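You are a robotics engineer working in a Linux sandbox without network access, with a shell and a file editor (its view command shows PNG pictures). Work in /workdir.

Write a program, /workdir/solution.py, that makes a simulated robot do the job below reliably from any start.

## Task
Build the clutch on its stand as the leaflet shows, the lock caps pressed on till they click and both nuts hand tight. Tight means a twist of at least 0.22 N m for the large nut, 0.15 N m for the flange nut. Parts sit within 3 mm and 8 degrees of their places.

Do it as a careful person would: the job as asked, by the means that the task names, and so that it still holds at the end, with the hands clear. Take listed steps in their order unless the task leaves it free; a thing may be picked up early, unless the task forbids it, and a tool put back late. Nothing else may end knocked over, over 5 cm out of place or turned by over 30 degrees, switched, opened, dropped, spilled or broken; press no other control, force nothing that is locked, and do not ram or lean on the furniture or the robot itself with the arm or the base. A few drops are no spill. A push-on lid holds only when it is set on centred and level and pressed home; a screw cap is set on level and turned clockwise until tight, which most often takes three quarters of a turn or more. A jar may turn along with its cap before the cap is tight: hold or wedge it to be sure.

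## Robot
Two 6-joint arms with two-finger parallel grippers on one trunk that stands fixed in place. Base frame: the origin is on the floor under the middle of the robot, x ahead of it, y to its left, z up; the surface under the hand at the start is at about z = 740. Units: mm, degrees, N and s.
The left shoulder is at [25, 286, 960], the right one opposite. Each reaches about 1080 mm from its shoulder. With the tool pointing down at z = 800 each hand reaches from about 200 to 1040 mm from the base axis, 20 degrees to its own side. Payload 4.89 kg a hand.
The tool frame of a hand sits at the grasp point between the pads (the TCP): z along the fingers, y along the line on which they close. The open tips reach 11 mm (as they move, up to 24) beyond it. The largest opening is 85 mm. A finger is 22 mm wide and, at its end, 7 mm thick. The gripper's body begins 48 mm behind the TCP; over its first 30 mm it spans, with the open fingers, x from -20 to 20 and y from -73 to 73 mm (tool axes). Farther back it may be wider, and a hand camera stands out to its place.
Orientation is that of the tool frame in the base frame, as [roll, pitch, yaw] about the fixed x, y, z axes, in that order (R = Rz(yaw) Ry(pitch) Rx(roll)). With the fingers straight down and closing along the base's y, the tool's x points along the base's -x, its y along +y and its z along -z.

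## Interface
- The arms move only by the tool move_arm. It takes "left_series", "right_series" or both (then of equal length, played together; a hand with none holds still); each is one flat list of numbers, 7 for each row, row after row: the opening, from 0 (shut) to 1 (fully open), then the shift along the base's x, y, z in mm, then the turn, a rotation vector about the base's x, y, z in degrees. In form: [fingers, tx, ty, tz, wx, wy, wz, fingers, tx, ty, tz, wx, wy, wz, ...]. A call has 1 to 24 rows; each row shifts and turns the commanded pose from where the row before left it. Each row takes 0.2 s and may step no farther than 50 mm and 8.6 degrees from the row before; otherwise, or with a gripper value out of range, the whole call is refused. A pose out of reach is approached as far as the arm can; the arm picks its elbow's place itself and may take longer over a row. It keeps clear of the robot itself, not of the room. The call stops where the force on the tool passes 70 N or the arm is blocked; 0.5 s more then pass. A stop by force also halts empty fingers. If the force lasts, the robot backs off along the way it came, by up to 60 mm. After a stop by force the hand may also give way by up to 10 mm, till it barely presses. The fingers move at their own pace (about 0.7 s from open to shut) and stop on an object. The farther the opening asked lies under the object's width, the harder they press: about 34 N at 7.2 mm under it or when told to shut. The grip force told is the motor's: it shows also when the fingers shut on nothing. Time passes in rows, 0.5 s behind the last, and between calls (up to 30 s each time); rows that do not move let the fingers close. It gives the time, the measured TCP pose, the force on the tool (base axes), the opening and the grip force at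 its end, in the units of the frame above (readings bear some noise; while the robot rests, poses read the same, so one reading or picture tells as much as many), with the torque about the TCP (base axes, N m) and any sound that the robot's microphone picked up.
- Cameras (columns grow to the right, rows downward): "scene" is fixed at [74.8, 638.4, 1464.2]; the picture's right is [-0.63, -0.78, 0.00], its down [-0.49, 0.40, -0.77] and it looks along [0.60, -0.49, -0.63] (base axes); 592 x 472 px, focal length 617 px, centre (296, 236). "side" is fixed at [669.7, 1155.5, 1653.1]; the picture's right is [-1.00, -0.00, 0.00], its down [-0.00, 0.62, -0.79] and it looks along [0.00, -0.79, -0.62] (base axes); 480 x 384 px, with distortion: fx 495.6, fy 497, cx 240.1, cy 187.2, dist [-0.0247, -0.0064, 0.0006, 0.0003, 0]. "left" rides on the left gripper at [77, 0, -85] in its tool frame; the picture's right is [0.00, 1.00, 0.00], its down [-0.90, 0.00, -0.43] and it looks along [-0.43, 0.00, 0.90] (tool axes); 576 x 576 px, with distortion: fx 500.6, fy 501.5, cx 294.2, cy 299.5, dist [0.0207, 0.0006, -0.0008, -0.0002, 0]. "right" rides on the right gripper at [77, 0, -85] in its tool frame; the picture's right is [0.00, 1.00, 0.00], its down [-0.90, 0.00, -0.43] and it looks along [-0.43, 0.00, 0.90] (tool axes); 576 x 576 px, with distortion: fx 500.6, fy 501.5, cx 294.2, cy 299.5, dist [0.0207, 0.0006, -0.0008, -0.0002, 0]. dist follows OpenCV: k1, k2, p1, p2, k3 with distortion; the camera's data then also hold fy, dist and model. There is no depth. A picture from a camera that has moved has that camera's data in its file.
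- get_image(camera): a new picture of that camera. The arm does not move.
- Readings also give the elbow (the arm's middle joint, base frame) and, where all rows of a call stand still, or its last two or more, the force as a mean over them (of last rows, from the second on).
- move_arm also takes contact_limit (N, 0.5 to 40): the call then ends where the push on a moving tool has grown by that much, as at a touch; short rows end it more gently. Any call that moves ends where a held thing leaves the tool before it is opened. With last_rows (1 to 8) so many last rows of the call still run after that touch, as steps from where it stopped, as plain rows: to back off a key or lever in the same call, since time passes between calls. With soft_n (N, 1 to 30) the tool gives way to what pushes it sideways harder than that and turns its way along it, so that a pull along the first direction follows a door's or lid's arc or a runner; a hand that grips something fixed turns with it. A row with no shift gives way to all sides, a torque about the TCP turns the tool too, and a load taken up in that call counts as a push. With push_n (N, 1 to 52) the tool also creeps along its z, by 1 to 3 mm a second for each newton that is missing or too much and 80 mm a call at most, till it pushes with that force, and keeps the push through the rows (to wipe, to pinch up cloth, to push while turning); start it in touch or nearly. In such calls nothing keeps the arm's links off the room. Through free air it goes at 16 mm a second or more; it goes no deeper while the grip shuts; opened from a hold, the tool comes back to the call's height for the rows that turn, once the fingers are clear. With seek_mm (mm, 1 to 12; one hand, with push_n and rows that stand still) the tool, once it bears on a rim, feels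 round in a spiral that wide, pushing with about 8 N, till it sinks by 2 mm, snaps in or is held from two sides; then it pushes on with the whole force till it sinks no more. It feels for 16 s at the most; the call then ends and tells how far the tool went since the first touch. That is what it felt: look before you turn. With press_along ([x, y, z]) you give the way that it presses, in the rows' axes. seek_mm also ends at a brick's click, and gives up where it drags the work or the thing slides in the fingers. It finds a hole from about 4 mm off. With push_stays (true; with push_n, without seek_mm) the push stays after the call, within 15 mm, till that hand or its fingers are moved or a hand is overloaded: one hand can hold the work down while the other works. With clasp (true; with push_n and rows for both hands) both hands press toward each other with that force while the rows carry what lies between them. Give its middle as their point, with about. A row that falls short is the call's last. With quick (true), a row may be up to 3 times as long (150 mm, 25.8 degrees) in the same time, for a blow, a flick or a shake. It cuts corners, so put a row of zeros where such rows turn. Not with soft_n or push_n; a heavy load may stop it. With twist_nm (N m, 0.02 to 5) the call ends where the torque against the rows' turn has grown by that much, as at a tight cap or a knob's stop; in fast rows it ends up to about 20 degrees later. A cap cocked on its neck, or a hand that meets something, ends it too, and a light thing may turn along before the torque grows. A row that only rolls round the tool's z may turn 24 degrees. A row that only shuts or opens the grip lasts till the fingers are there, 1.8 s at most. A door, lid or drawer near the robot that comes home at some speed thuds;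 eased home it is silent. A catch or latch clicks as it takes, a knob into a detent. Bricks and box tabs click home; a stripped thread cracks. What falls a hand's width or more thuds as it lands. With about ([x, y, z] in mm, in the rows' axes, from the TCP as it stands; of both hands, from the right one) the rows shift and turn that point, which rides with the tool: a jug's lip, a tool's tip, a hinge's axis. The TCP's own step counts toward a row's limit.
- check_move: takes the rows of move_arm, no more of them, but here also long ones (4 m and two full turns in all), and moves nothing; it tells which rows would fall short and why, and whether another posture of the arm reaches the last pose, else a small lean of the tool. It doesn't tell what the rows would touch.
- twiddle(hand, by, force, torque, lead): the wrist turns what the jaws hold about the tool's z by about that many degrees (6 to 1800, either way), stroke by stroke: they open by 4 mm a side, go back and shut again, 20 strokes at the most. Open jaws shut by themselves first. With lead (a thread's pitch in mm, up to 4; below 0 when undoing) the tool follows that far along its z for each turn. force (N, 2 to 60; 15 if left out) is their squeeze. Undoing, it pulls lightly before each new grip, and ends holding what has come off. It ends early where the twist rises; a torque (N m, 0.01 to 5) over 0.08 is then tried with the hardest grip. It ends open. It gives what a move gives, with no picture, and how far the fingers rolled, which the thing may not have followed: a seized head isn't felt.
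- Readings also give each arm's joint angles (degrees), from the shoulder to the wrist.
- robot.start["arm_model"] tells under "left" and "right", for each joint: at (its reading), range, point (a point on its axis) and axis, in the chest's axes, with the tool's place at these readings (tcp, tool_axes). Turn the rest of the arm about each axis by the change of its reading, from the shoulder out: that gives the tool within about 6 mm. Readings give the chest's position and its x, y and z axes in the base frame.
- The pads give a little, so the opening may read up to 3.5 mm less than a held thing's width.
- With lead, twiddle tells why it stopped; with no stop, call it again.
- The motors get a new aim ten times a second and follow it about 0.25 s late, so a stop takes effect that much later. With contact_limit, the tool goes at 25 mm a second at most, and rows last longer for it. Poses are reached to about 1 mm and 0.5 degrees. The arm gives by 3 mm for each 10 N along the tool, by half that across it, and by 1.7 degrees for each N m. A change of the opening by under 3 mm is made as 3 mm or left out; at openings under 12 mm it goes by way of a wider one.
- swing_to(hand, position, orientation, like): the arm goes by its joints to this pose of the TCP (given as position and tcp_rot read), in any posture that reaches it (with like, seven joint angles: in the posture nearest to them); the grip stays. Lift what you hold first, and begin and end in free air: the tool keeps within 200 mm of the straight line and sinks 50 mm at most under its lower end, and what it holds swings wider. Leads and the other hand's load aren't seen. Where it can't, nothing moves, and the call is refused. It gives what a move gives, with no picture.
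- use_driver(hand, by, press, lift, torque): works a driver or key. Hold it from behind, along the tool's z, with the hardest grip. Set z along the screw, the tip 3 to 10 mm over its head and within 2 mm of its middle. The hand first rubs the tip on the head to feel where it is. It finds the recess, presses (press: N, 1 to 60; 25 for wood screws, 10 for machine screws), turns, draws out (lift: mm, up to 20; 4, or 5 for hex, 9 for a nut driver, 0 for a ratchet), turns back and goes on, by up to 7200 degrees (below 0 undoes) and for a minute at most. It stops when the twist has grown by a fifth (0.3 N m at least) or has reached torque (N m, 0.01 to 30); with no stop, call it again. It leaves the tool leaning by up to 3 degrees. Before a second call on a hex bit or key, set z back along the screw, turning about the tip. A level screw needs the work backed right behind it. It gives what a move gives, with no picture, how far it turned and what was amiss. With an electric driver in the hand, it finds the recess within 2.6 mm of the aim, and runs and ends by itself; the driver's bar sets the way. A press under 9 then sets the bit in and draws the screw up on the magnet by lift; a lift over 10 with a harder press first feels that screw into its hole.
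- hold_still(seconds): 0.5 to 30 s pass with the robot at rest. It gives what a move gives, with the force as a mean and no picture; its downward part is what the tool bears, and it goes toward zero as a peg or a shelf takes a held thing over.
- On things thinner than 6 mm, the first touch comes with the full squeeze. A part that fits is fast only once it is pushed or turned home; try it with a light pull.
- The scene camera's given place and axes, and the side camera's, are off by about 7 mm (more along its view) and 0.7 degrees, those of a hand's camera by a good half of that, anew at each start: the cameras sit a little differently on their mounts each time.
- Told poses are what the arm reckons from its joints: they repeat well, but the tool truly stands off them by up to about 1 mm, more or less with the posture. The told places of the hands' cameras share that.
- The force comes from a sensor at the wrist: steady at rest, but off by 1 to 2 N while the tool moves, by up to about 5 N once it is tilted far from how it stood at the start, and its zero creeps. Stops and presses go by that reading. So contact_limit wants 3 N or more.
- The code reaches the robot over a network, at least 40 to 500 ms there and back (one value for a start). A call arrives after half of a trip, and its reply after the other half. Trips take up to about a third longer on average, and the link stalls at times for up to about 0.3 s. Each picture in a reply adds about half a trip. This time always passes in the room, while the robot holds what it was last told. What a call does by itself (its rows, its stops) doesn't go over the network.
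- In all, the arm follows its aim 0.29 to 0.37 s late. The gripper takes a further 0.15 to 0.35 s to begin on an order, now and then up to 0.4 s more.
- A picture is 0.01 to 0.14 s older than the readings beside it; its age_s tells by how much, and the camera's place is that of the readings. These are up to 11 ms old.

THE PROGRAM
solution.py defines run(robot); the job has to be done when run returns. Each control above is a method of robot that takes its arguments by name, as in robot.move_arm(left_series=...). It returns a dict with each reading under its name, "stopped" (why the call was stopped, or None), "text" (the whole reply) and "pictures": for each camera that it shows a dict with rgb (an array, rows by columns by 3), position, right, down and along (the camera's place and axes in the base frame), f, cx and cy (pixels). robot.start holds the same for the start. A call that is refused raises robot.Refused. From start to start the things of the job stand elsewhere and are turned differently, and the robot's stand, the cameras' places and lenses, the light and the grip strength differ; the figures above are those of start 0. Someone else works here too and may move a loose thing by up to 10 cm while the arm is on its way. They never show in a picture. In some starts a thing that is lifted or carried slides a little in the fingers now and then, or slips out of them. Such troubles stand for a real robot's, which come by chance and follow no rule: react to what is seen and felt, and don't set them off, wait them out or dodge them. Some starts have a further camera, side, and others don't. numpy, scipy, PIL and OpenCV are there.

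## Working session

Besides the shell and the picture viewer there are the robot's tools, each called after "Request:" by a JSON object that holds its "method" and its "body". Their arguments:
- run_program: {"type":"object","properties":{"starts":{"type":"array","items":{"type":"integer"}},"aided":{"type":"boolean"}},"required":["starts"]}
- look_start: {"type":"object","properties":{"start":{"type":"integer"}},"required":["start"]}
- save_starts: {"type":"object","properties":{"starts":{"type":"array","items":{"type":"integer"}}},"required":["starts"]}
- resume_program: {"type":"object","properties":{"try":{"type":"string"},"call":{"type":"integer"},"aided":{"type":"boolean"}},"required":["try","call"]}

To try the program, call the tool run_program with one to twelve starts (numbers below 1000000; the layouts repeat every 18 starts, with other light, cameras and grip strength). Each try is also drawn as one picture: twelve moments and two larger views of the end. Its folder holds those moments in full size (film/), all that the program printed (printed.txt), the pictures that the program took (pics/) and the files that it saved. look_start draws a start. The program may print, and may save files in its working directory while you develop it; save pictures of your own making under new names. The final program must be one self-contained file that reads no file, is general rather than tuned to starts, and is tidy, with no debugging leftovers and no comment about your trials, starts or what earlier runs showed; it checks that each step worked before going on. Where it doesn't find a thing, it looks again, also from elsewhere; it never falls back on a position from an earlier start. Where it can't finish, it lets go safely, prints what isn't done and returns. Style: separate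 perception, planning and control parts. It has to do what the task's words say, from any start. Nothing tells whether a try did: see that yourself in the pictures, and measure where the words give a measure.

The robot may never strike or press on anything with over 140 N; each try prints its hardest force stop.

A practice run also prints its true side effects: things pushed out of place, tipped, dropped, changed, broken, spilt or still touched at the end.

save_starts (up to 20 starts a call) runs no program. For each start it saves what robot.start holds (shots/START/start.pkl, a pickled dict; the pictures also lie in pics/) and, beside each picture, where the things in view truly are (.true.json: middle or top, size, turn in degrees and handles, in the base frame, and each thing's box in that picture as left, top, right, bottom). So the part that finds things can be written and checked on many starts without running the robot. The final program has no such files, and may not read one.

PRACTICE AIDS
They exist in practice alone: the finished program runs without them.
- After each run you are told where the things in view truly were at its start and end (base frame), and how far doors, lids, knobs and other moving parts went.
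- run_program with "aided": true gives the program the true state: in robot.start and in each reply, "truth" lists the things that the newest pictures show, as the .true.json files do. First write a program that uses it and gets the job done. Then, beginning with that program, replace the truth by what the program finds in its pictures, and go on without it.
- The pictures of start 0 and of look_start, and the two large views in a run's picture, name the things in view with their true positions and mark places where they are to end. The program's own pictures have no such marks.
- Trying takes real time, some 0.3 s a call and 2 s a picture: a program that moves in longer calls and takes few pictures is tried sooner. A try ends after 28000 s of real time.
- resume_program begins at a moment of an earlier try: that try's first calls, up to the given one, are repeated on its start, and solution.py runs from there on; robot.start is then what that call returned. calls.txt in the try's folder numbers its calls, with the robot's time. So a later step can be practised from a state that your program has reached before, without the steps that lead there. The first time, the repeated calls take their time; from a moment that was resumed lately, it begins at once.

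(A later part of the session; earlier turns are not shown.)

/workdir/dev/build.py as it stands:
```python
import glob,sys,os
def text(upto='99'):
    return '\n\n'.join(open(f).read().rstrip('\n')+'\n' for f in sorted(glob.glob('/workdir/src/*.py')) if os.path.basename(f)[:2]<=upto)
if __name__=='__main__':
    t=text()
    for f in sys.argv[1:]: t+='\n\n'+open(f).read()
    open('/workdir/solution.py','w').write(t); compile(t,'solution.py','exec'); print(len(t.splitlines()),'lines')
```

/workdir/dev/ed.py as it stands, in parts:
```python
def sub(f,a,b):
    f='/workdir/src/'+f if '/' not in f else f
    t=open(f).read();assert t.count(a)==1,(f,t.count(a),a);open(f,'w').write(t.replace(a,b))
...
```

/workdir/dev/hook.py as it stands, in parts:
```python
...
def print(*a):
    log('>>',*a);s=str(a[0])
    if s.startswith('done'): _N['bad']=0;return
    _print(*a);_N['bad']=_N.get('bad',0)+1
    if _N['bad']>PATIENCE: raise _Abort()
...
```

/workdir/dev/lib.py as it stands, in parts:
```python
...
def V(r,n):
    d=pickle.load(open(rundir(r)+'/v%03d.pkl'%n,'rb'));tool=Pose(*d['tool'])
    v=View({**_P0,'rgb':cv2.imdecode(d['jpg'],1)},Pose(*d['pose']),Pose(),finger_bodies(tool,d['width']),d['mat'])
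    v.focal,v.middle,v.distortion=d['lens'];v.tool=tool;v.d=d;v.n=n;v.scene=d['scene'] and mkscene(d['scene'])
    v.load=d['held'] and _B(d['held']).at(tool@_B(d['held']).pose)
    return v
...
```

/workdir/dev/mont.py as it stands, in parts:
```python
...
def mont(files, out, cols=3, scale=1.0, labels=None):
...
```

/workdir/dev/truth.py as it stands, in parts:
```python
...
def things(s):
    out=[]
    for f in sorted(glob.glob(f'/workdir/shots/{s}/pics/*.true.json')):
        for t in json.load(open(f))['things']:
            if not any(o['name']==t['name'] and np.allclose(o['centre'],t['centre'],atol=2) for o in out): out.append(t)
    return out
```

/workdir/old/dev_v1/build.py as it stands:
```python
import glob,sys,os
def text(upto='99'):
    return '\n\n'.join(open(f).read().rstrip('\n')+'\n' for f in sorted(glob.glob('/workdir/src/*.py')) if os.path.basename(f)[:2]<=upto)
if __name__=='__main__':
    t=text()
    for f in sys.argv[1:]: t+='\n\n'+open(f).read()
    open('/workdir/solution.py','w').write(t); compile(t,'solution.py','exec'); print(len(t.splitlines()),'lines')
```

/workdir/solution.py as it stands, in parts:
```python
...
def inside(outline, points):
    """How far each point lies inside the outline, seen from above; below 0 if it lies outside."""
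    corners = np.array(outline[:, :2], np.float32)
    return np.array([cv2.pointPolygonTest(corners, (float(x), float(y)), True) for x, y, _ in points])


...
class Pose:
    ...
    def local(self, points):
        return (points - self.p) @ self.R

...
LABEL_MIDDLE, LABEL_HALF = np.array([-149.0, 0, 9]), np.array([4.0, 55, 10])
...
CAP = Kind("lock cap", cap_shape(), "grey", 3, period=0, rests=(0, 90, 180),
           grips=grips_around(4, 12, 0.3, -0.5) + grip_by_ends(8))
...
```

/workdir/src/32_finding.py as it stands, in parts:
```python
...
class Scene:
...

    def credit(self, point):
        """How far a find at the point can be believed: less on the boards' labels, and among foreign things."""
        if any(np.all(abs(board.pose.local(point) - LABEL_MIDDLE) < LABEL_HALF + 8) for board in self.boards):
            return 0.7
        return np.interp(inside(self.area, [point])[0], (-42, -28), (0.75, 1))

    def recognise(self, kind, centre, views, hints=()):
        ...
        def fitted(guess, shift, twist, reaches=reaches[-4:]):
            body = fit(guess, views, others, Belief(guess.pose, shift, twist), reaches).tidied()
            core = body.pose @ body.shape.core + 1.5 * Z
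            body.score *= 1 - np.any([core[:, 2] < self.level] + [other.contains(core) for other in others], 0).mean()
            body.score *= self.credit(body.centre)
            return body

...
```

View /workdir/view/a.png

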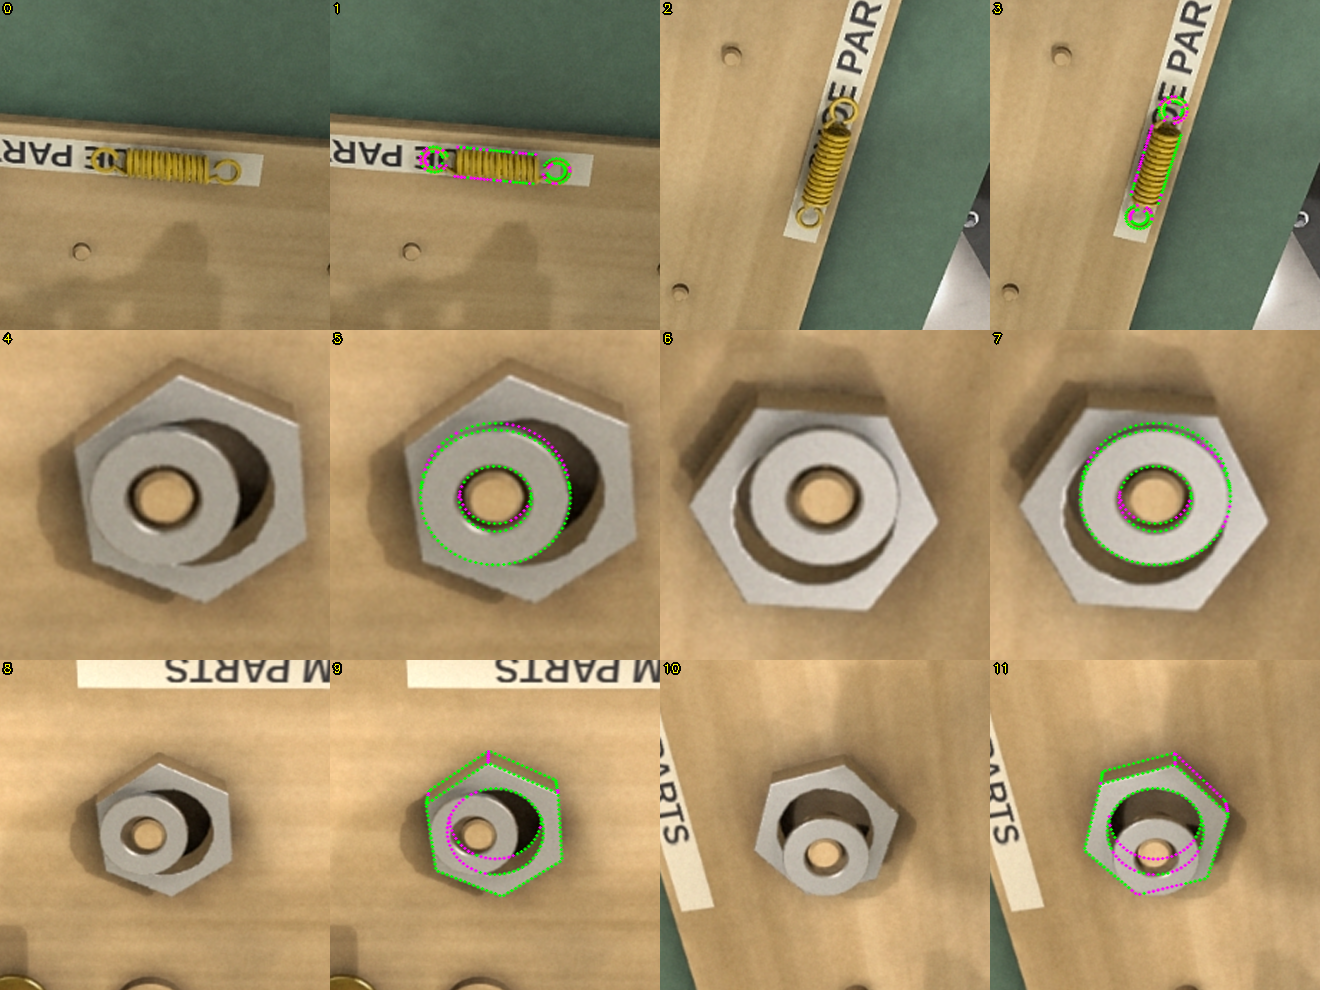

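```bash
cd /workdir; sed -n 10,24p runs/026_start6/log.txt | cut -c1-330; cat dev/lg.sh; cat > /tmp/a.py <<'E'
from lib import *
R=(26,6)
ims=[]
for n in (60,75,79,86,88):
    try: v=V(R,n)
    except Exception as e: print(n,e);continue
    print(n,v.tool.p,v.d['width']);ims.append(v.rgb[:,:,::-1].copy())
mont(ims,'/workdir/view/a.png',3,0.75)
E
dev/py /tmp/a.py; W=150 dev/lg.sh 026_start10 | tail -n +5 | head -60
```

```text
 243  170 c58 >>   laying the washer down anew
 243  170 c58   take washer w 26 gap 10 cost 1.0 spare 1.1 lean 0 yaw -6 held [ 0.  -0.  22.7]
 253  189 c63   grip 16.0 -> 16.0 [551.26 279.92 786.15] [-0.9  2.4  7.2]
 254  192 c64   grip 36.0 -> 36.0 [551.26 279.92 786.35] [ 0.4 -0.2 -0.4]
 254  192 c64 >> the fingers did not close on the washer
 264  202 c69   rec [67, 69] large nut c(551.7 283.8 753.03) yaw 5.4 tilt 0.0 s 0.85 d [ 0.31 -0.12 -0.15] gap -11.2
 275  214 c73   rec [71, 73] washer c(550.7 277.7 760.02) yaw 87.9 tilt 0.0 s 0.81 d [ 0.12  0.15 -0.58] gap -3.2
 281  214 c73 >>   laying the washer down anew
 281  214 c73   take washer w 26 gap 10 cost 1.0 spare 1.1 lean 0 yaw -2 held [-0.    0.   22.73]
 294  233 c78   grip 16.0 -> 25.7 [551.46 277.52 783.25] [ 0.3 -0.5  0.3]
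 296  233 c79   hold 79 s 0.67 moved [ 0.16  0.04 -0.  ] [ 0. -0.  0.] w 25.7
 303  243 c82    send {'contact_limit': 5} p [591.66 331.32 775.15] roll 24.8 F [-0.6 -0.5  4.8] T [-0.05  0.05 -0.02] w 6.0 stopped in row 10 (left hand): the force on the tool changed by as much as was asked; the commanded  
 303  243 c82 >> the washer has slipped from the fingers
 321  267 c92   rec [90, 92] large nut c(551.6 283.7 753.16) yaw 5.3 tilt 0.0 s 0.87 d [-0.04 -0.22  0.41] gap -11.1
 322  267 c92   take large nut w 39 gap 10 cost 0.0 spare 3.5 lean 0 yaw 5 held [ 0.   -0.   20.34]
#!/bin/bash
# compact log
sed -E "s/stopped in row ([0-9]+) \((left|right) hand\): /STOP\1 /; s/the force on the tool changed.*/force/; s/the torque grew.*/twist/; s/'the (left|right) tool went since the first touch'/went/; s/ +/ /g; s/^ ?[0-9]+ //; s/'contact_limit'/cl/; s/\[ /[/g" /workdir/runs/$1/log.txt | grep -v -E "taken w|>> done" | cut -c1-${W:-150}
60 [550.36 278.55 818.37] 36.0
75 [550.47 277.87 817.61] 36.0
79 [551.71 277.9  783.02] 25.7
86 [520.91 322.31 956.63] 84.8
88 [612.25 262.16 956.46] 84.8
113 c50 HARD shoe c(611.2 -458.3 758.61) yaw 177.6 tilt 7.6 s 0.57 1.0766163889853646
113 c50 HARD spring c(406.1 -440.2 743.20) yaw -145.9 tilt 60.1 s 0.72 None
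113 c50 HARD lock cap c(350.3 -285.9 755.52) yaw 1.1 tilt 79.1 s 0.46 None
113 c50 STEP shoe
154 c55 rec [53, 55] shoe c(611.4 -458.7 757.73) yaw 177.6 tilt 8.4 s 0.65 d [0.21 -0.42 -0.88] gap 1.0
154 c55 take shoe w 31 gap 10 cost 2.2 spare 1.5 lean 8 yaw -93 held [-1.56 3.8 20.97]
165 c60 grip 21.4 -> 32.0 [606.82 -455.12 777.84] [0.3 -0.6 0.9]
165 c61 hold 61 s 0.82 moved [0.61 0.29 -0.49] [-0.09 0.57 -2. ] w 32.0
169 c64 hold 64 s 0.83 moved [0.25 0.02 -0.31] [-0.04 0.14 0.03] w 31.7
190 c71 STEP spring
201 c76 rec [74, 76] spring c(405.6 -439.7 744.27) yaw -145.6 tilt 59.4 s 0.74 d [-0.5 0.47 1.07] gap 0.1
201 c76 >> laying the spring down anew
201 c76 take spring w 43 gap 10 cost 3.4 spare 1.5 lean 0 yaw -80 held [0. 0. 18.82]
218 c81 grip 37.7 -> 38.3 [406.32 -440.52 763.04] [-0.2 0. 0.1]
220 c82 grip 52.7 -> 53.3 [406.32 -440.52 763.04] [-0.2 0.1 0.1]
220 c82 >> the fingers did not close on the spring
230 c87 rec [85, 87] spring c(405.9 -438.8 744.63) yaw -134.5 tilt 59.5 s 0.76 d [0.3 0.92 0.36] gap 0.3
230 c87 >> laying the spring down anew
230 c87 take spring w 9 gap 10 cost 3.5 spare 1.5 lean 0 yaw -135 held [9. 0. 20.99]
250 c92 grip 4.0 -> 8.8 [400.42 -445.62 765.64] [-0.5 0.2 0.4]
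250 c93 hold 93 s 0.72 moved [0.07 0.38 0. ] [0. 0. -0.53] w 8.8
260 c96 send {cl: 5} p [552.62 -378.02 774.44] roll -33.9 F [-0.5 1. 0.9] T [-0.15 -0.05 0.01] w 8.8 STOP10 force
272 c102 rec [100, 102] spring c(545.8 -371.1 753.39) yaw -44.8 tilt 60.0 s 0.50 d [-0.51 0.05 0.02] gap 0.6
272 c102 >> laying the spring down anew
272 c102 take spring w 46 gap 10 cost 2.4 spare 1.5 lean 0 yaw 45 held [-9. 0. 18.34]
298 c108 grip 41.0 -> 46.1 [539.12 -377.92 770.74] [0. 0. 0.5]
298 c109 hold 109 s 0.56 moved [-0.78 0.38 -0. ] [-0. 0. 1.96] w 46.1
326 c120 rec [118, 120] spring c(545.9 -371.4 752.61) yaw 27.5 tilt 0.0 s 0.61 d [-0.34 1.11 -0.6 ] gap -0.2
326 c120 take spring w 46 gap 10 cost 0.3 spare 1.5 lean 0 yaw -62 held [-0. 0. 18.34]
339 c125 grip 41.0 -> 46.1 [545.52 -371.62 771.24] [0.1 0.4 0.9]
339 c126 hold 126 s 0.63 moved [-0.06 0.33 -0. ] [-0. -0. -0.96] w 46.1
343 c129 hold 129 s 0.63 moved [-0.07 0.02 -0. ] [0. -0. -0.06] w 46.1
358 c135 STEP lock cap
366 c139 rec [137, 139] lock cap c(348.6 -285.0 753.52) yaw -179.8 tilt 83.0 s 0.30 d [-1.68 0.9 -2. ] gap -1.2
426 c159 rec [157, 159] lock cap c(606.3 -135.1 744.91) yaw 86.5 tilt 90.0 s 0.62 d [-1.54 -2.59 1.46] gap -0.8
426 c159 >> laying the lock cap down anew
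426 c159 take lock cap w 12 gap 10 cost 3.9 spare 1.1 lean 5 yaw -94 held [-10.5 0. 21.43]
440 c164 grip 2.0 -> 11.5 [607.32 -124.12 765.74] [-0.5 -0.1 0.4]
440 c165 hold 165 s 0.67 moved [-0.22 0.3 -0. ] [0. 0. 0.28] w 11.5
470 c176 rec [174, 176] lock cap c(610.5 -112.6 743.11) yaw 114.8 tilt 0.0 s 0.82 d [0.09 2.92 -1.57] gap -0.6
470 c176 take lock cap w 12 gap 10 cost 0.1 spare 0.8 lean 0 yaw -5 held [0.01 0.01 24.2 ]
484 c181 grip 2.0 -> 12.1 [611.02 -112.12 767.84] [-0.7 0.8 0.6]
484 c182 hold 182 s 0.70 moved [-0.46 0.19 -0. ] [0. -0. -0.] w 12.1
489 c185 hold 185 s 0.69 moved [0. 0.12 0. ] [0. -0. 0.] w 12.1
504 c191 END 07:02:18
```

View /workdir/view/a.png

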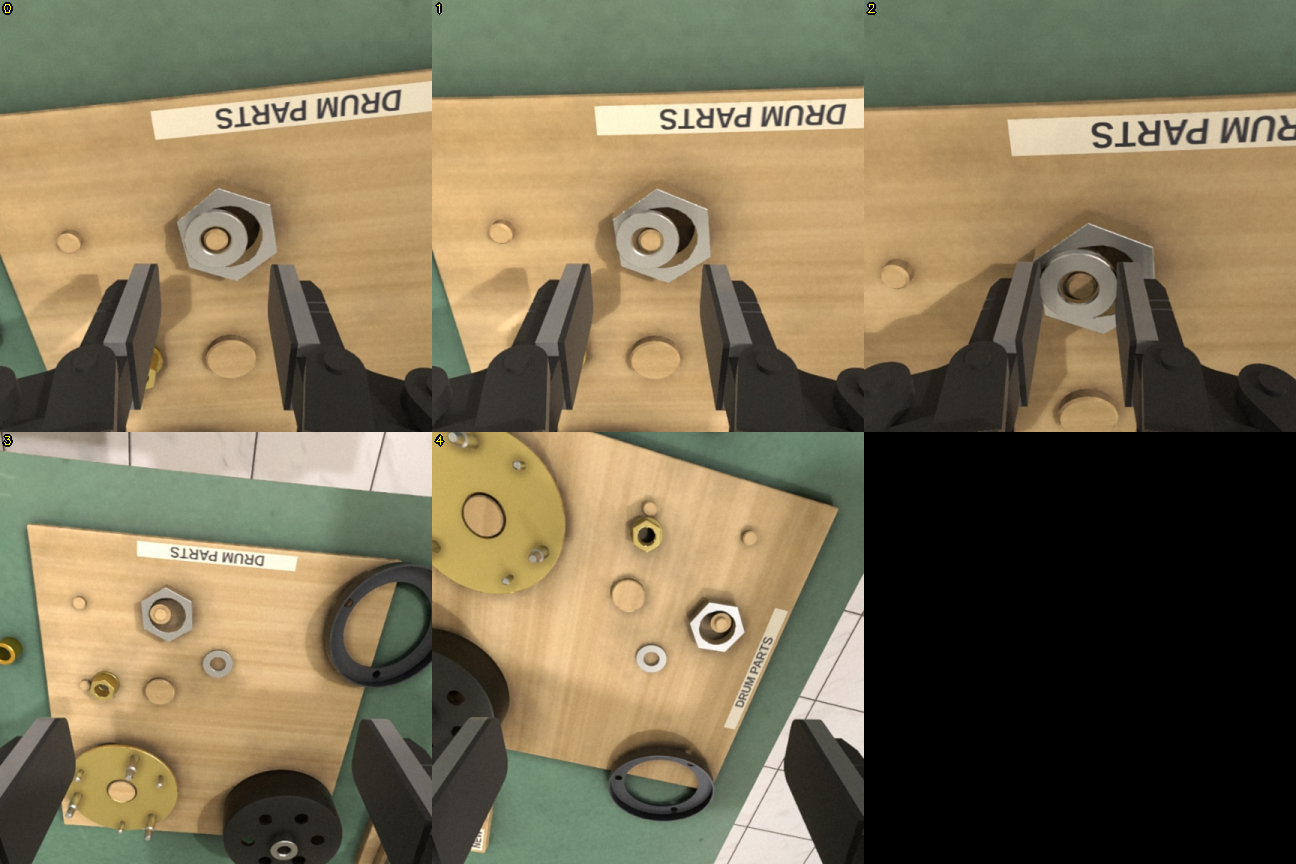

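```bash
cd /workdir/dev; cat > /tmp/e.py <<'E'
from ed import *
sub('32_finding.py','''    def credit(self, point):
        """How far a find at the point can be believed: less on the boards' labels, and among foreign things."""
        if any(np.all(abs(board.pose.local(point) - LABEL_MIDDLE) < LABEL_HALF + 8) for board in self.boards):
            return 0.7
        return np.interp(inside(self.area, [point])[0], (-42, -28), (0.75, 1))
''','''    def credit(self, body):
        """How far a find can be believed: less among foreign things, and for a cap among the letters of a label."""
        offsets = [abs(board.pose.local(body.centre) - LABEL_MIDDLE) for board in self.boards]
        if body.kind is CAP and any(np.all(offset < LABEL_HALF + 8) for offset in offsets):
            return 0.7
        return np.interp(inside(self.area, [body.centre])[0], (-42, -28), (0.75, 1))
''')
sub('32_finding.py','self.credit(body.centre)','self.credit(body)')
E
cat ed.py; ./py /tmp/e.py; echo "PATIENCE=12" > /tmp/t.py; python3 build.py hook.py /tmp/t.py; tail -3 ../solution.py; cat ../src/40_reach.py ../src/42_planner.py
```

```text
def sub(f,a,b):
    f='/workdir/src/'+f if '/' not in f else f
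    t=open(f).read();assert t.count(a)==1,(f,t.count(a),a);open(f,'w').write(t.replace(a,b))
def cut(f,a,b,new):
    f='/workdir/src/'+f if '/' not in f else f
    t=open(f).read();i=t.index(a);j=t.index(b,i) if b else len(t);open(f,'w').write(t[:i]+new+t[j:])
2190 lines


PATIENCE=12
# ======================================================================================
# Planning: what an arm can reach
# ======================================================================================

DOWN = np.diag([-1.0, 1.0, -1.0])


def hand_turn(yaw, lean=(0, 0, 0)):
    """The orientation of a tool that points down, with its camera looking toward yaw, and then leans."""
    return turn(lean) @ turn(Z * yaw) @ DOWN


def yaw_and_lean(tool):
    lean = swing(-Z, tool.axis)
    return bearing(turn(-lean) @ -tool.R[:, 0]), lean


@dataclass
class Posture:
    heading: float      # of the plane in which the arm bends
    roll: float         # of the last joint
    bend: float         # of the joint before it
    span: float         # from the shoulder to the wrist
    joints: np.ndarray  # elbow, wrist, and the two corners from there to the hand


class Reach:
    """The kinematics of one arm in closed form."""

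    def __init__(self, model, chest):
        points, tcp = chest @ model["point"], chest @ model["tcp"]
        axes = np.array(model["axis"]) @ chest.R.T
        in_plane = points - np.outer((points - points[0]) @ axes[1], axes[1])
        self.shoulder = points[0]
        self.offset = (points[6] - points[0]) @ axes[1]
        self.upper, self.fore = length(in_plane[3] - in_plane[0]), length(in_plane[4] - in_plane[3])
        self.hand = abs((points[5] - tcp) @ axes[6])
        self.wrist = abs((points[6] - points[5]) @ axes[5])

    def posture(self, tool):
        corner = tool.p - self.hand * tool.axis
        out = flat(corner - self.shoulder)
        heading = bearing(out) - np.degrees(np.arcsin(np.clip(self.offset / length(out), -1, 1)))
        across = polar(1, heading + 90)
        link = unit(np.cross(tool.axis, across))
        wrist = corner - self.wrist * link - self.offset * across
        span = length(wrist - self.shoulder)
        rise = np.arccos(np.clip((self.upper ** 2 + span ** 2 - self.fore ** 2) / (2 * self.upper * span), -1, 1))
        elbow = self.shoulder + turn(-across * np.degrees(rise)) @ unit(wrist - self.shoulder) * self.upper
        roll = np.degrees(np.arctan2(-link @ tool.R[:, 1], -link @ tool.R[:, 0]))
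        bend = np.degrees(np.arccos(np.clip(across @ tool.axis, -1, 1)))
        return Posture(heading, roll, bend, span, np.array([elbow, wrist, corner - self.wrist * link, corner]))

    def allows(self, tool):
        posture = self.posture(tool)
        return (160 < posture.span < self.upper + self.fore - 8 and abs(posture.roll) < 173
                and 20 < posture.bend < 160)

    def unwound(self, tool):
        """Yaw and lean of the tool, with the yaw counted the way the last joint can turn to it."""
        yaw, lean = yaw_and_lean(tool)
        posture = self.posture(tool)
        near = posture.heading + posture.roll
        return near + wrap(yaw - near), lean

    def path(self, start, goal, stride, twist=np.inf):
        """Evenly spaced poses from start to goal, less than a stride and a twist apart."""
        (yaw, lean), (end_yaw, end_lean) = self.unwound(start), self.unwound(goal)
        count = int(max(length(goal.p - start.p) / stride, (abs(end_yaw - yaw) + length(end_lean - lean)) / twist)) + 1
        return [Pose(start.p + share * (goal.p - start.p),
                     hand_turn(yaw + share * (end_yaw - yaw), lean + share * (end_lean - lean)))
                for share in np.linspace(0, 1, count + 1)]
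# ======================================================================================
# Planning: where to put the hand to look, to take hold, to seat a part and to set it down
# ======================================================================================

PAD_HALF, PAD_HEIGHT, TIP_THICKNESS = 11.0, 38.0, 6.6
# How far a finger stands out behind its pad, and from which height over its tip.
FINGER_PROFILE = np.array([(6.6, 0), (6.7, 4.5), (12.5, 5), (12.6, 30), (14.5, 38), (21.6, 43), (30, 48), (34, 55)]).T
# How much wider than the part the fingers open, how far they keep from other things, and the cost of that.
CLEARANCES = ((10, 2.5, 0), (6, 1.5, 2), (4, 0.6, 5))
RELEASE_GAP = 4.0
STANDOFF = 35.0     # how far before a grasp the hand stops for a last look
ROUGH_LEVEL = 740.0
TALLEST_PART = 53.0     # over the bench, as it lies on its board
CLOSE, MIDDLING, FAR = 180.0, 330.0, 480.0   # distances to look from
LOOK_HEIGHT, TRAVEL_HEIGHT = 130.0, 165.0   # of the TCP over the bench, at least


def depths(points, tool, width, gap, margin):
    """How far the hand must draw back to clear each point while it opens from width to width + gap."""
    x, y, z = tool.local(points).T
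    aside, radius = abs(x) - margin, np.hypot(x, y) - margin
    rise = np.interp(abs(y) - (width + gap) / 2 - margin, *FINGER_PROFILE, right=np.inf)
    rise = np.maximum(rise, np.where((aside > PAD_HALF) | (abs(y) < width / 2 - 0.1), PAD_HEIGHT, 0))
    fingers = np.where(abs(y) < min(6.5, width / 2 - 0.1), -46, tip_reach(width) - rise)
    camera = (abs(x - 50) < 52 + margin) & (abs(y) < 25 + margin)
    trunk = np.where(camera, -70, np.where(radius < 38, -78, np.where(radius < 52, -150, -np.inf)))
    return np.maximum(np.where(aside < 20, fingers, -np.inf), trunk + margin) - z


def intrusion(points, tool, width, gap, margin):
    return depths(points, tool, width, gap, margin).max(initial=-100.0)


def headroom(points, tool, width, gap, margin):
    """How far over the pose a hand that comes straight down must stop to clear the points."""
    for height in (60, 45, 30, 20, 10, 0):
        depth = intrusion(points, tool.moved(Z * height), width, gap, margin)
        if depth > 0:
            return height + depth
    return depth


@dataclass
class Grasp:
    part: Body
    tool: Pose
    width: float
    gap: float
    spare: float    # how much less deep would do
    cost: float

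    @property
    def held(self):
        """The part in the tool frame."""
        return self.part.at(self.tool.inverse() @ self.part.pose)


class Planner:
    """Chooses poses for one arm among the things of the scene."""

    def __init__(self, reach, scene=None):
        self.reach, self.scene = reach, scene
        self.failed = []    # poses in which a grasp came to nothing

    @property
    def level(self):
        return self.scene.level if self.scene else ROUGH_LEVEL

    def parking(self):
        return Pose(flat(self.reach.shoulder) * (1, 0.85, 0) + (340, 0, self.level + 310), DOWN)

    def round_the_stand(self, camera, stand):
        """Poses that show the stand from different sides and in different parts of the picture."""
        heading = self.reach.posture(Pose(stand.centre, DOWN)).heading
        for yaw, lean, distance, aside in ((100, 0, 200, 0 * X), (40, 0, 280, 50 * X), (0, 20, 200, 40 * Y),
                                           (0, -20, 210, -40 * Y), (-40, 0, 280, -50 * X), (-100, 0, 200, 0 * X)):
            tools = (self.viewing(camera, stand.centre + aside, distance, hand_turn(heading + yaw, polar(lean - less, heading + 90)))
                     for less in (0, 10, 20, 30))
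            yield from islice(filter(self.reach.allows, tools), 1)

    def strain(self, tool):
        """The cost of a pose. It grows where hand or arm stand out beyond the boards, since the room there is unknown."""
        if not self.reach.allows(tool):
            return np.inf
        posture, (yaw, _) = self.reach.posture(tool), self.reach.unwound(tool)
        cost = abs(posture.roll) / 150 if abs(posture.roll) < 169 else np.inf
        if self.scene:
            middles = np.array([board.pose.p for board in self.scene.boards]
                               + [self.scene.stand.pose.p + side * 280 * Y for side in (-1, 1)][len(self.scene.boards):])
            (_, right, _), (far, left, _) = middles.min(0) - BOARD_HALF, middles.max(0) + BOARD_HALF
            x, y, z = np.vstack([tool @ (80, 0, -85), tool @ (0, 0, -85) - polar(80, np.clip(yaw, -90, 90)), posture.joints]).T
            beside = np.maximum(y - left, right - y)
            cost += max(0, x[0] - far, beside[0]) / 40 + max(0, beside.max() - 112) / 2 + max(0, x[2:].max() - far - 60) / 20
            cost += max(0, self.scene.level + 100 - z[2:].min()) / 2
        return cost

    def vantages(self, camera, point, distance, count):
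        """Up to two poses from which the camera sees the point, from well apart."""
        heading = self.reach.posture(Pose(point, DOWN)).heading
        around = point + polar(4, np.arange(0, 360, 45), 3)
        screens = [body for body in (self.scene.bodies() if self.scene else ())
                   if 12 < length(body.centre - point) < body.shape.radius + 50]
        options = []
        for yaw in range(-100, 101, 20):
            for lean in [0 * X, *polar(12, heading + np.arange(0, 360, 90)), *polar(25, heading - np.array([0, 90, 180]))]:
                tool = self.viewing(camera, point, distance, hand_turn(heading + yaw, lean))
                eye = tool @ camera
                hidden = np.mean(np.any([body.hides(around, eye.p) for body in screens], 0))
                cost = self.strain(tool) + length(lean) / 25 + max(0, 155 - eye.tilt) / 15 + 3 * hidden
                options += [(cost, tool, eye.axis)] if np.isfinite(cost) else []
        sets = [chosen for chosen in combinations(options, count)
                if count == 1 or chosen[0][2] @ chosen[1][2] < np.cos(np.radians(38))]
        return [tool for _, tool, _ in min(sets, key=lambda chosen: sum(cost for cost, _, _ in chosen), default=[])]

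    def viewing(self, camera, point, distance, R):
        """The tool's pose with the camera aimed at the point, from at least that far."""
        sight = R @ camera.axis
        tool = Pose(point - R @ camera.p - sight * distance, R)
        return tool.moved(sight * max(0, self.level + LOOK_HEIGHT - tool.p[2]) / sight[2])

    def obstacles(self, point, without=None, radius=140, firm=False):
        """Points on what a hand near the point may meet. The eyes of a loose spring are not firm: they dip."""
        skins = [body.skin[abs(body.shape.skin[:, 0]) < 13] if firm and body.kind is SPRING and body in self.scene.loose
                 else body.skin for body in self.scene.bodies(without)]
        points = np.vstack([grid(point - 70, point + 70, 4.0, self.scene.level), *skins])
        away = length(flat(points - point))
        return points[(away < radius) & (points[:, 2] - point[2] > 0.25 * away - 25)]

    def grasps(self, part):
        """The ways to take hold of the part, best first."""
        foot = part.skin[part.skin[:, 2] < part.skin[:, 2].min() + 0.3]
        sunk = np.clip(np.median(self.scene.ground(foot) - foot[:, 2]), 0, 2)
        every, firm = (self.obstacles(part.centre, part, 125 + part.shape.radius, firm) - Z * sunk for firm in (False, True))
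        frame, found = part.pose, []
        if part.kind is SPRING:
            frame = frame @ Pose(R=turn(-X * bearing(frame.R[2, :0:-1])))
        for grip in part.kind.grips:
            at, across = frame @ grip.at, frame.R @ grip.across
            own = part.skin[abs((part.skin - at) @ across) > grip.width / 2 + 1.5]
            for R in self.approaches(across, part.pose.axis):
                slant = 1 - (R[:, 2] @ frame.axis) ** 2
                depth, least, play = (upright + (lying - upright) * slant for upright, lying in (
                    (grip.depth, 4.5), (grip.least, 2), (grip.play, max(grip.play, 11.5))))
                deepest = Pose(at, R) @ Pose(Z * (depth - tip_reach(grip.width)))
                cost = grip.cost + self.strain(deepest) + (180 - deepest.tilt) / 20
                if np.isfinite(cost) and self.reach.allows(self.lifted(deepest)):
                    found += self.fitted_in(Grasp(part, deepest, grip.width, 0, depth - least, cost), play, every, firm, own)
        for grasp in found:
            grasp.cost += 4 * sum(length(grasp.tool @ (X * 10) - tool @ (X * 10)) < 1.2 for tool in self.failed)
        return sorted(found, key=lambda grasp: grasp.cost)

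    @staticmethod
    def fitted_in(ideal, play, every, firm, own):
        """Variants of a grasp that clear the obstacles: shifted along the pads, less deep, less wide open."""
        every, firm = (points[depths(points, ideal.tool, ideal.width, 10, play + 3) > -1] for points in (every, firm))
        for aside in sorted(np.arange(-(play // 1.5), play // 1.5 + 1) * 1.5, key=abs):
            tool = ideal.tool @ Pose(X * aside)
            for (gap, margin, risk), points in zip(CLEARANCES, (every, every, firm)):
                short = max(0, intrusion(points, tool, ideal.width, gap, margin) + 0.8,
                            intrusion(own, tool, ideal.width, gap, 0) + 0.8)
                if short <= ideal.spare:
                    yield Grasp(ideal.part, tool @ Pose(-Z * short), ideal.width, gap, ideal.spare - short,
                                ideal.cost + risk + abs(aside) / 5 + 0.6 * short)
                if short == 0:
                    break

    def open_above(self, grasp):
        """Whether the hand can come straight down to the start of a grasp, and go straight up from its end."""
        points = self.obstacles(grasp.tool.p, grasp.part, 200, firm=True) - 2 * Z
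        return all(headroom(points, tool, grasp.width, grasp.gap, 0.6) <= 0
                   for tool in (grasp.tool, grasp.tool @ Pose(-Z * STANDOFF)))

    @staticmethod
    def approaches(line, axis):
        """Orientations of the hand, from above, with the fingers closing along a line; the first is square to the axis."""
        for across in (line, -line):
            down = unit(across * across[2] - Z)
            R = np.stack([np.cross(across, down), across, down], 1)
            square = wrap(bearing((axis @ R)[::-2]), 180)
            for pitch in [square] + [p for p in (0, -5, 5, -10, 10, -18, 18, -30, 30) if abs(p - square) > 2]:
                if (R @ turn(Y * pitch))[2, 2] < -0.8:
                    yield R @ turn(Y * pitch)

    def lifted(self, tool, height=TRAVEL_HEIGHT):
        return tool.moved(Z * max(0, self.level + height - tool.p[2]))

    def route(self, start, goal, held):
        """Poses on the way to the goal that carry a held part low, but clear of all that is near."""
        if min(start.tilt, goal.tilt) < 155:
            return [self.lifted(start), self.lifted(goal)]
        poses, skins = self.reach.path(start, goal, 30), np.vstack([body.skin for body in self.scene.bodies()])
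        radius = max(70, length(held.skin).max() + 15)
        hang = max(28, *(-(held.skin @ tool.R[2]).min() for tool in poses))
        tops = [skins[length(flat(skins - tool.p)) < radius, 2].max(initial=self.level + TALLEST_PART) for tool in poses]
        return [tool.moved(Z * max(0, top + 10 + hang - tool.p[2])) for tool, top in zip(poses, ndimage.maximum_filter(tops, 3))]

    def to_seat(self, grasps, step):
        """The best of the grasps with which the part can go on, and how it is then turned against its seat."""
        seat = self.scene.frame(step.host) @ step.seat
        points, lowest, choice = self.obstacles(seat @ step.kind.shape.centre), np.inf, None
        spins = range(0, 360, 15 if step.kind is PLATE or step.thread else step.kind.period or 15)
        for grasp in grasps:
            held = grasp.held.pose
            slant = min(held.tilt, 180 - held.tilt)
            if grasp.cost + slant / 8 >= lowest - 1 or slant > 33 or step.thread and slant + length(held.p[:2]) > 0.5:
                continue
            for spin, roll in product(spins, step.rolls):
                twist = Pose(R=turn(Z * spin) @ turn(X * roll))
                tool = seat @ twist @ held.inverse()
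                cost = grasp.cost + slant / 8 + abs(roll) / 20 + (self.strain(tool) if tool.tilt > 140 else np.inf)
                if step.thread:
                    cost += (160 - self.reach.posture(tool).roll) / 60
                if cost < lowest and self.reach.allows(self.lifted(tool)):
                    room = headroom(points, tool, grasp.width, RELEASE_GAP, 1.2)
                    cost += 2 * max(0, room) / step.slack
                    if room < step.slack - 0.3 and cost < lowest and self.open_above(grasp):
                        lowest, choice = cost, (grasp, twist)
        return choice

    @staticmethod
    def righting(held, width):
        """The cost and the pitch of the hand that best stand a held part up, and the TCP's height for it."""
        corners = np.array([(-PAD_HALF, 0, tip_reach(width)), (PAD_HALF, 0, tip_reach(width))])
        options = []
        for pitch in range(-33, 67, 3):
            R = hand_turn(0, Y * pitch)
            part, tips = (held.skin @ R[2]).min(), (corners @ R[2]).min() - 0.5
            tilt = Pose(R=R @ held.pose.R).tilt
            tilt = min(tilt, 180 - tilt) if held.kind.reversible else tilt
            options.append((tilt / 8 + max(0, part - tips) / 1.5 + abs(pitch) / 100, pitch, -min(part, tips)))
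        return min(options)

    def free_spots(self, near, radius, without=None):
        """Places on level ground with nothing within the radius, nearest first."""
        area, cell = self.scene.area, 2.0
        points = grid(area.min(0), area.max(0), cell)
        points = points.reshape(len(np.unique(points[:, 0])), -1, 3)
        points[..., 2] = heights = self.scene.ground(points)
        size = int(2 * radius / cell)
        level = ndimage.maximum_filter(heights, size) - ndimage.minimum_filter(heights, size) < 1
        spots = points[::8, ::8][(level & (heights < self.scene.level + 12))[::8, ::8]]
        for body in self.scene.loose:
            if body is not without:
                spots = spots[length(flat(spots - body.centre)) > radius + body.shape.radius + 10]
        spots = spots[inside(area, spots) > radius + 10]
        return spots[np.argsort(length(spots - near))]

    def to_set_down(self, held, width, near, without=None):
        """The pose in which the hand sets a held part down on a free spot, as upright as it can."""
        _, pitch, height = self.righting(held, width)
        lowest, choice = np.inf, None
        for spot in self.free_spots(near, held.shape.radius + 14, without):
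            if length(spot - near) / 100 > lowest - 0.5:
                break
            points = self.obstacles(spot, without, 350)
            points = points[points[:, 2] > spot[2] + 1]
            for yaw in range(-165, 166, 15):
                R = turn(Z * yaw) @ hand_turn(0, Y * pitch)
                tool = Pose(spot - flat(R @ held.centre) + Z * height, R)
                cost = self.strain(tool) + length(spot - near) / 100
                cost += 0.3 * (abs(self.reach.posture(tool).roll) < 25)     # so that it can be taken either way round
                if cost < lowest and self.reach.allows(self.lifted(tool)) and self.arm_is_clear(tool) \
                        and headroom(points, tool, width, 10, 8) < -3:
                    lowest, choice = cost, tool
        return choice

    def arm_is_clear(self, tool):
        joints = self.reach.posture(tool).joints
        return all(length(body.skin[:, None] - joints).min() > 85 for body in self.scene.built[:1] + self.scene.loose)
```

Request:
{"method": "run_program", "body": {"starts": [37,44,48,38]}}

```text
start 37: the program ran to its end; ended at 1487 s after 630 calls; force stops 0; side effects: none; picture: runs/027_start37/film.png
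truly, at the start (base frame, mm): clutch stand middle [578.0, -24.0, 787.0], turned -17.0 degrees; drive plate middle [629.0, 244.0, 777.0], turned -91.0 degrees; clutch drum middle [714.0, 390.0, 770.0], turned -173.0 degrees; retaining ring middle [417.0, 456.0, 752.0], turned 40.0 degrees; brass spacer middle [576.0, 136.0, 747.0], turned 40.0 degrees; thick washer middle [448.0, 278.0, 761.0], turned -91.0 degrees; clutch shoe middle [636.0, -188.0, 762.0], turned -90.0 degrees; rubber damper middle [387.0, -373.0, 746.0], turned -74.0 degrees; clutch spring middle [405.0, -429.0, 744.0], turned 10.0 degrees; clutch shoe middle [606.0, -271.0, 762.0], turned -166.0 degrees; rubber damper middle [498.0, -329.0, 755.0], turned -172.0 degrees; clutch spring middle [465.0, -253.0, 755.0], turned -4.0 degrees; clutch shoe middle [636.0, -358.0, 762.0], turned -90.0 degrees; rubber damper middle [608.0, -407.0, 755.0], turned 169.0 degrees; clutch spring middle [378.0, -289.0, 744.0], turned 71.0 degrees; large nut middle [555.0, 235.0, 754.0], turned 90.0 degrees
truly, at the end (base frame, mm): clutch stand middle [578.0, -24.0, 787.0], turned -17.0 degrees; drive plate middle [578.0, -25.0, 788.0], turned -105.0 degrees; clutch drum middle [578.0, -24.0, 798.0], turned 136.0 degrees; retaining ring middle [578.0, -24.0, 799.0], turned -104.0 degrees; brass spacer middle [578.0, -24.0, 795.0], turned 23.0 degrees; thick washer middle [578.0, -24.0, 822.0], turned -132.0 degrees; clutch shoe middle [590.0, 9.0, 790.0], turned 67.0 degrees; rubber damper middle [548.0, -55.0, 783.0], turned -47.0 degrees; clutch spring middle [604.0, -21.0, 799.0], turned 99.0 degrees; clutch shoe middle [543.0, -31.0, 790.0], turned -171.0 degrees; rubber damper middle [619.0, -36.0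, 783.0], turned 143.0 degrees; clutch spring middle [563.0, -5.0, 799.0], turned 39.0 degrees; clutch shoe middle [601.0, -52.0, 790.0], turned -53.0 degrees; rubber damper middle [567.0, 17.0, 783.0], turned -126.0 degrees; clutch spring middle [568.0, -48.0, 799.0], turned 156.0 degrees; large nut middle [578.0, -24.0, 782.0], turned -149.0 degrees
  tight at 0.38 N m
  the fingers did not close on the spring
  tight at 0.27 N m
the clutch is built

start 44: the program ran to its end; ended at 1626 s after 746 calls; force stops 0; side effects: none; picture: runs/027_start44/film.png
truly, at the start (base frame, mm): clutch stand middle [606.0, -114.0, 787.0], turned 57.0 degrees; drive plate middle [629.0, 161.0, 777.0], turned -84.0 degrees; clutch drum middle [614.0, 304.0, 771.0], turned -84.0 degrees; retaining ring middle [448.0, 329.0, 754.0], turned 160.0 degrees; brass spacer middle [516.0, 28.0, 747.0], turned -85.0 degrees; thick washer middle [445.0, 174.0, 761.0], turned -84.0 degrees; clutch shoe middle [636.0, -288.0, 762.0], turned -90.0 degrees; rubber damper middle [447.0, -232.0, 746.0], turned 30.0 degrees; clutch spring middle [571.0, -264.0, 753.0], turned 85.0 degrees; clutch shoe middle [616.0, -377.0, 762.0], turned -102.0 degrees; rubber damper middle [424.0, -406.0, 755.0], turned 57.0 degrees; clutch spring middle [418.0, -351.0, 753.0], turned 141.0 degrees; clutch shoe middle [636.0, -458.0, 762.0], turned -90.0 degrees; rubber damper middle [643.0, -530.0, 746.0], turned -20.0 degrees; clutch spring middle [475.0, -497.0, 753.0], turned 29.0 degrees; large nut middle [706.0, 195.0, 752.0], turned -21.0 degrees
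truly, at the end (base frame, mm): clutch stand middle [606.0, -114.0, 787.0], turned 57.0 degrees; drive plate middle [606.0, -115.0, 788.0], turned -60.0 degrees; clutch drum middle [606.0, -114.0, 798.0], turned -120.0 degrees; retaining ring middle [606.0, -115.0, 799.0], turned -180.0 degrees; brass spacer middle [606.0, -114.0, 795.0], turned -89.0 degrees; thick washer middle [606.0, -114.0, 822.0], turned -102.0 degrees; clutch shoe middle [585.0, -144.0, 790.0], turned -128.0 degrees; rubber damper middle [568.0, -93.0, 783.0], turned -75.0 degrees; clutch spring middle [616.0, -138.0, 799.0], turned 22.0 degrees; clutch shoe middle [641.0, -118.0, 790.0], turned -7.0 degrees; rubber damper middle [643.0, -93.0, 783.0], turned 94.0 degrees; clutch spring middle [581.0, -111.0, 799.0], turned 83.0 degrees; clutch shoe middle [591.0, -82.0, 790.0], turned 113.0 degrees; rubber damper middle [606.0, -158.0, 783.0], turned 17.0 degrees; clutch spring middle [621.0, -94.0, 799.0], turned 142.0 degrees; large nut middle [606.0, -114.0, 782.0], turned 137.0 degrees
  the large nut has slipped from the fingers
  tight at 0.44 N m
  the shoe has slipped from the fingers
  the spring has shifted in the fingers
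  laying the lock cap down anew
  laying the lock cap down anew
  laying the lock cap down anew
  tight at 0.25 N m
the clutch is built

start 48: the program ran to its end; ended at 1473 s after 703 calls; force stops 0; side effects: none; picture: runs/027_start48/film.png
truly, at the start (base frame, mm): clutch stand middle [652.0, -61.0, 787.0], turned 60.0 degrees; drive plate middle [648.0, 150.0, 777.0], turned -89.0 degrees; clutch drum middle [695.0, 321.0, 770.0], turned 93.0 degrees; retaining ring middle [457.0, 350.0, 754.0], turned 71.0 degrees; brass spacer middle [567.0, 93.0, 756.0], turned -28.0 degrees; thick washer middle [466.0, 179.0, 761.0], turned -89.0 degrees; clutch shoe middle [677.0, -262.0, 762.0], turned -47.0 degrees; rubber damper middle [578.0, -242.0, 755.0], turned -124.0 degrees; clutch spring middle [528.0, -260.0, 753.0], turned -18.0 degrees; clutch shoe middle [444.0, -324.0, 762.0], turned -89.0 degrees; rubber damper middle [445.0, -430.0, 755.0], turned 120.0 degrees; clutch spring middle [720.0, -429.0, 744.0], turned -121.0 degrees; clutch shoe middle [617.0, -549.0, 758.0], turned 39.0 degrees; rubber damper middle [550.0, -512.0, 755.0], turned 55.0 degrees; clutch spring middle [476.0, -252.0, 753.0], turned 58.0 degrees; large nut middle [541.0, 180.0, 754.0], turned -89.0 degrees
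truly, at the end (base frame, mm): clutch stand middle [652.0, -61.0, 787.0], turned 60.0 degrees; drive plate middle [652.0, -61.0, 788.0], turned -126.0 degrees; clutch drum middle [652.0, -61.0, 798.0], turned 54.0 degrees; retaining ring middle [652.0, -60.0, 799.0], turned -6.0 degrees; brass spacer middle [652.0, -61.0, 795.0], turned -41.0 degrees; thick washer middle [652.0, -61.0, 822.0], turned -121.0 degrees; clutch shoe middle [663.0, -95.0, 790.0], turned -74.0 degrees; rubber damper middle [687.0, -87.0, 783.0], turned -123.0 degrees; clutch spring middle [677.0, -66.0, 799.0], turned -104.0 degrees; clutch shoe middle [617.0, -53.0, 790.0], turned 166.0 degrees; clutch spring middle [645.0, -37.0, 799.0], turned -164.0 degrees; clutch shoe middle [676.0, -35.0, 790.0], turned 46.0 degrees; clutch spring middle [635.0, -79.0, 799.0], turned 136.0 degrees; large nut middle [652.0, -61.0, 782.0], turned 33.0 degrees; flange nut middle [652.0, -61.0, 830.0], turned 152.0 degrees; lock cap middle [635.0, -101.0, 801.0], turned 97.0 degrees
  tight at 0.35 N m
  the fingers did not close on the spring
  laying the spring down anew
  laying the spring down anew
  the spring has slipped from the fingers
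  the lock cap has slipped from the fingers
  tight at 0.34 N m
the clutch is built

start 38: the program ran to its end; ended at 742 s after 300 calls; force stops 0; side effects: none; picture: runs/027_start38/film.png
truly, at the start (base frame, mm): clutch stand middle [549.0, -54.0, 787.0], turned -73.0 degrees; drive plate middle [632.0, 198.0, 777.0], turned -90.0 degrees; clutch drum middle [662.0, 361.0, 771.0], turned -114.0 degrees; retaining ring middle [480.0, 377.0, 754.0], turned 57.0 degrees; brass spacer middle [619.0, 68.0, 747.0], turned 68.0 degrees; thick washer middle [450.0, 230.0, 761.0], turned -90.0 degrees; clutch shoe middle [636.0, -238.0, 762.0], turned -90.0 degrees; rubber damper middle [690.0, -181.0, 746.0], turned -67.0 degrees; clutch spring middle [494.0, -469.0, 753.0], turned 33.0 degrees; clutch shoe middle [670.0, -296.0, 762.0], turned 83.0 degrees; rubber damper middle [538.0, -269.0, 755.0], turned -124.0 degrees; clutch spring middle [572.0, -338.0, 753.0], turned -107.0 degrees; clutch shoe middle [625.0, -507.0, 753.0], turned -104.0 degrees; rubber damper middle [616.0, -428.0, 755.0], turned -25.0 degrees; clutch spring middle [421.0, -193.0, 753.0], turned -142.0 degrees; large nut middle [532.0, 193.0, 754.0], turned -35.0 degrees
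truly, at the end (base frame, mm): clutch stand middle [549.0, -54.0, 787.0], turned -73.0 degrees; drive plate middle [549.0, -54.0, 788.0], turned -117.0 degrees; clutch drum middle [662.0, 361.0, 771.0], turned -114.0 degrees; retaining ring middle [480.0, 377.0, 754.0], turned 57.0 degrees; brass spacer middle [619.0, 68.0, 747.0], turned 68.0 degrees; thick washer middle [450.0, 230.0, 761.0], turned -90.0 degrees; clutch shoe middle [513.0, -52.0, 790.0], turned 175.0 degrees; rubber damper middle [587.0, -74.0, 783.0], turned -130.0 degrees; clutch spring middle [494.0, -469.0, 753.0], turned 33.0 degrees; clutch shoe middle [670.0, -296.0, 762.0], turned 83.0 degrees; clutch spring middle [572.0, -338.0, 753.0], turned -107.0 degrees; clutch shoe middle [625.0, -507.0, 753.0], turned -104.0 degrees; clutch spring middle [421.0, -193.0, 753.0], turned -142.0 degrees; large nut middle [549.0, -54.0, 782.0], turned 152.0 degrees; flange nut middle [401.0, 181.0, 755.0], turned -12.0 degrees; lock cap middle [517.0, -403.0, 754.0], turned -161.0 degrees
  tight at 0.36 N m
  there is no way to take the shoe
  there is no way to take the shoe
  there is no way to take the shoe
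  there is no way to take the shoe
  there is no way to take the shoe
  there is no way to take the shoe
  there is no way to take the shoe
cannot go on: the shoe would not go on
not done: shoe, shoe, spring, spring, spring, retaining ring, lock cap, lock cap, lock cap, spacer, drum, washer, flange nut
```

```bash
cd /workdir; W=135 dev/lg.sh 027_start38 | tail -n 32; ls runs/027_start38/s*.pkl
```

```text
566 c235 STEP 6 shoe
577 c239 rec [237, 239] shoe c(669.3 -296.9 762.44) yaw 82.7 tilt 0.0 s 0.82 d [0.1 -0.22 -0.46] gap 1.0
577 c239 >> there is no way to take the shoe
590 c244 track [0.07 0.04] 0.03
590 c244 rec [242, 244] shoe c(556.8 -80.2 801.39) yaw -69.9 tilt 0.0 s 0.02 d [-7. 5.76 11.13] gap 11.5
601 c248 rec [246, 248] shoe c(669.2 -296.8 762.35) yaw 82.7 tilt 0.0 s 0.82 d [-0.09 0.1 -0.09] gap 0.9
601 c248 >> there is no way to take the shoe
614 c253 track [-0.02 -0.08] -0.00
614 c253 rec [251, 253] shoe c(556.3 -79.5 802.86) yaw -69.7 tilt 0.0 s 0.03 d [-7.42 6.52 12.6 ] gap 13.0
625 c257 rec [255, 257] shoe c(669.2 -296.8 762.65) yaw 82.8 tilt 0.0 s 0.82 d [-0.04 -0.03 0.3 ] gap 1.2
625 c257 >> there is no way to take the shoe
638 c262 track [0.08 -0.13] 0.01
638 c262 rec [260, 262] shoe c(555.9 -76.9 798.78) yaw -71.6 tilt 0.0 s 0.04 d [-7.92 9.25 8.52] gap 8.9
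649 c266 rec [264, 266] shoe c(669.2 -296.9 762.63) yaw 82.7 tilt 0.0 s 0.81 d [0.03 -0.06 -0.02] gap 1.2
649 c266 >> there is no way to take the shoe
662 c271 track [-0.02 0.03] -0.01
662 c271 rec [269, 271] shoe c(555.5 -77.5 797.55) yaw -71.9 tilt 0.0 s 0.04 d [-8.28 8.65 7.29] gap 7.7
673 c275 rec [273, 275] shoe c(669.2 -296.8 762.71) yaw 82.7 tilt 0.0 s 0.82 d [-0.04 0.06 0.08] gap 1.3
673 c275 >> there is no way to take the shoe
686 c280 track [-0.07 0.09] 0.01
686 c280 rec [278, 280] shoe c(555.3 -78.3 803.44) yaw -72.4 tilt 0.0 s 0.04 d [-8.46 7.7 13.18] gap 13.6
697 c284 rec [282, 284] shoe c(669.3 -296.7 762.76) yaw 82.7 tilt 0.0 s 0.81 d [0.16 0.12 0.04] gap 1.3
697 c284 >> there is no way to take the shoe
709 c289 track [-0.02 -0.03] -0.02
709 c289 rec [287, 289] shoe c(556.0 -80.0 803.20) yaw -69.2 tilt 0.0 s 0.03 d [-7.69 6.12 12.94] gap 13.3
720 c293 rec [291, 293] shoe c(669.1 -296.9 763.00) yaw 82.8 tilt 0.0 s 0.80 d [-0.21 -0.19 0.25] gap 1.5
720 c293 >> there is no way to take the shoe
733 c298 track [0.03 0.05] 0.01
733 c298 rec [296, 298] shoe c(556.0 -79.6 802.95) yaw -69.6 tilt 0.0 s 0.03 d [-7.72 6.44 12.68] gap 13.1
733 c298 >> cannot go on: the shoe would not go on
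742 c300 >> not done: shoe, shoe, spring, spring, spring, retaining ring, lock cap, lock cap, lock cap, spacer, drum, washer, flange nu
742 c300 END 07:29:33
runs/027_start38/s00.pkl
runs/027_start38/s01.pkl
runs/027_start38/s02.pkl
runs/027_start38/s03.pkl
runs/027_start38/s04.pkl
runs/027_start38/s05.pkl
runs/027_start38/s06.pkl
```

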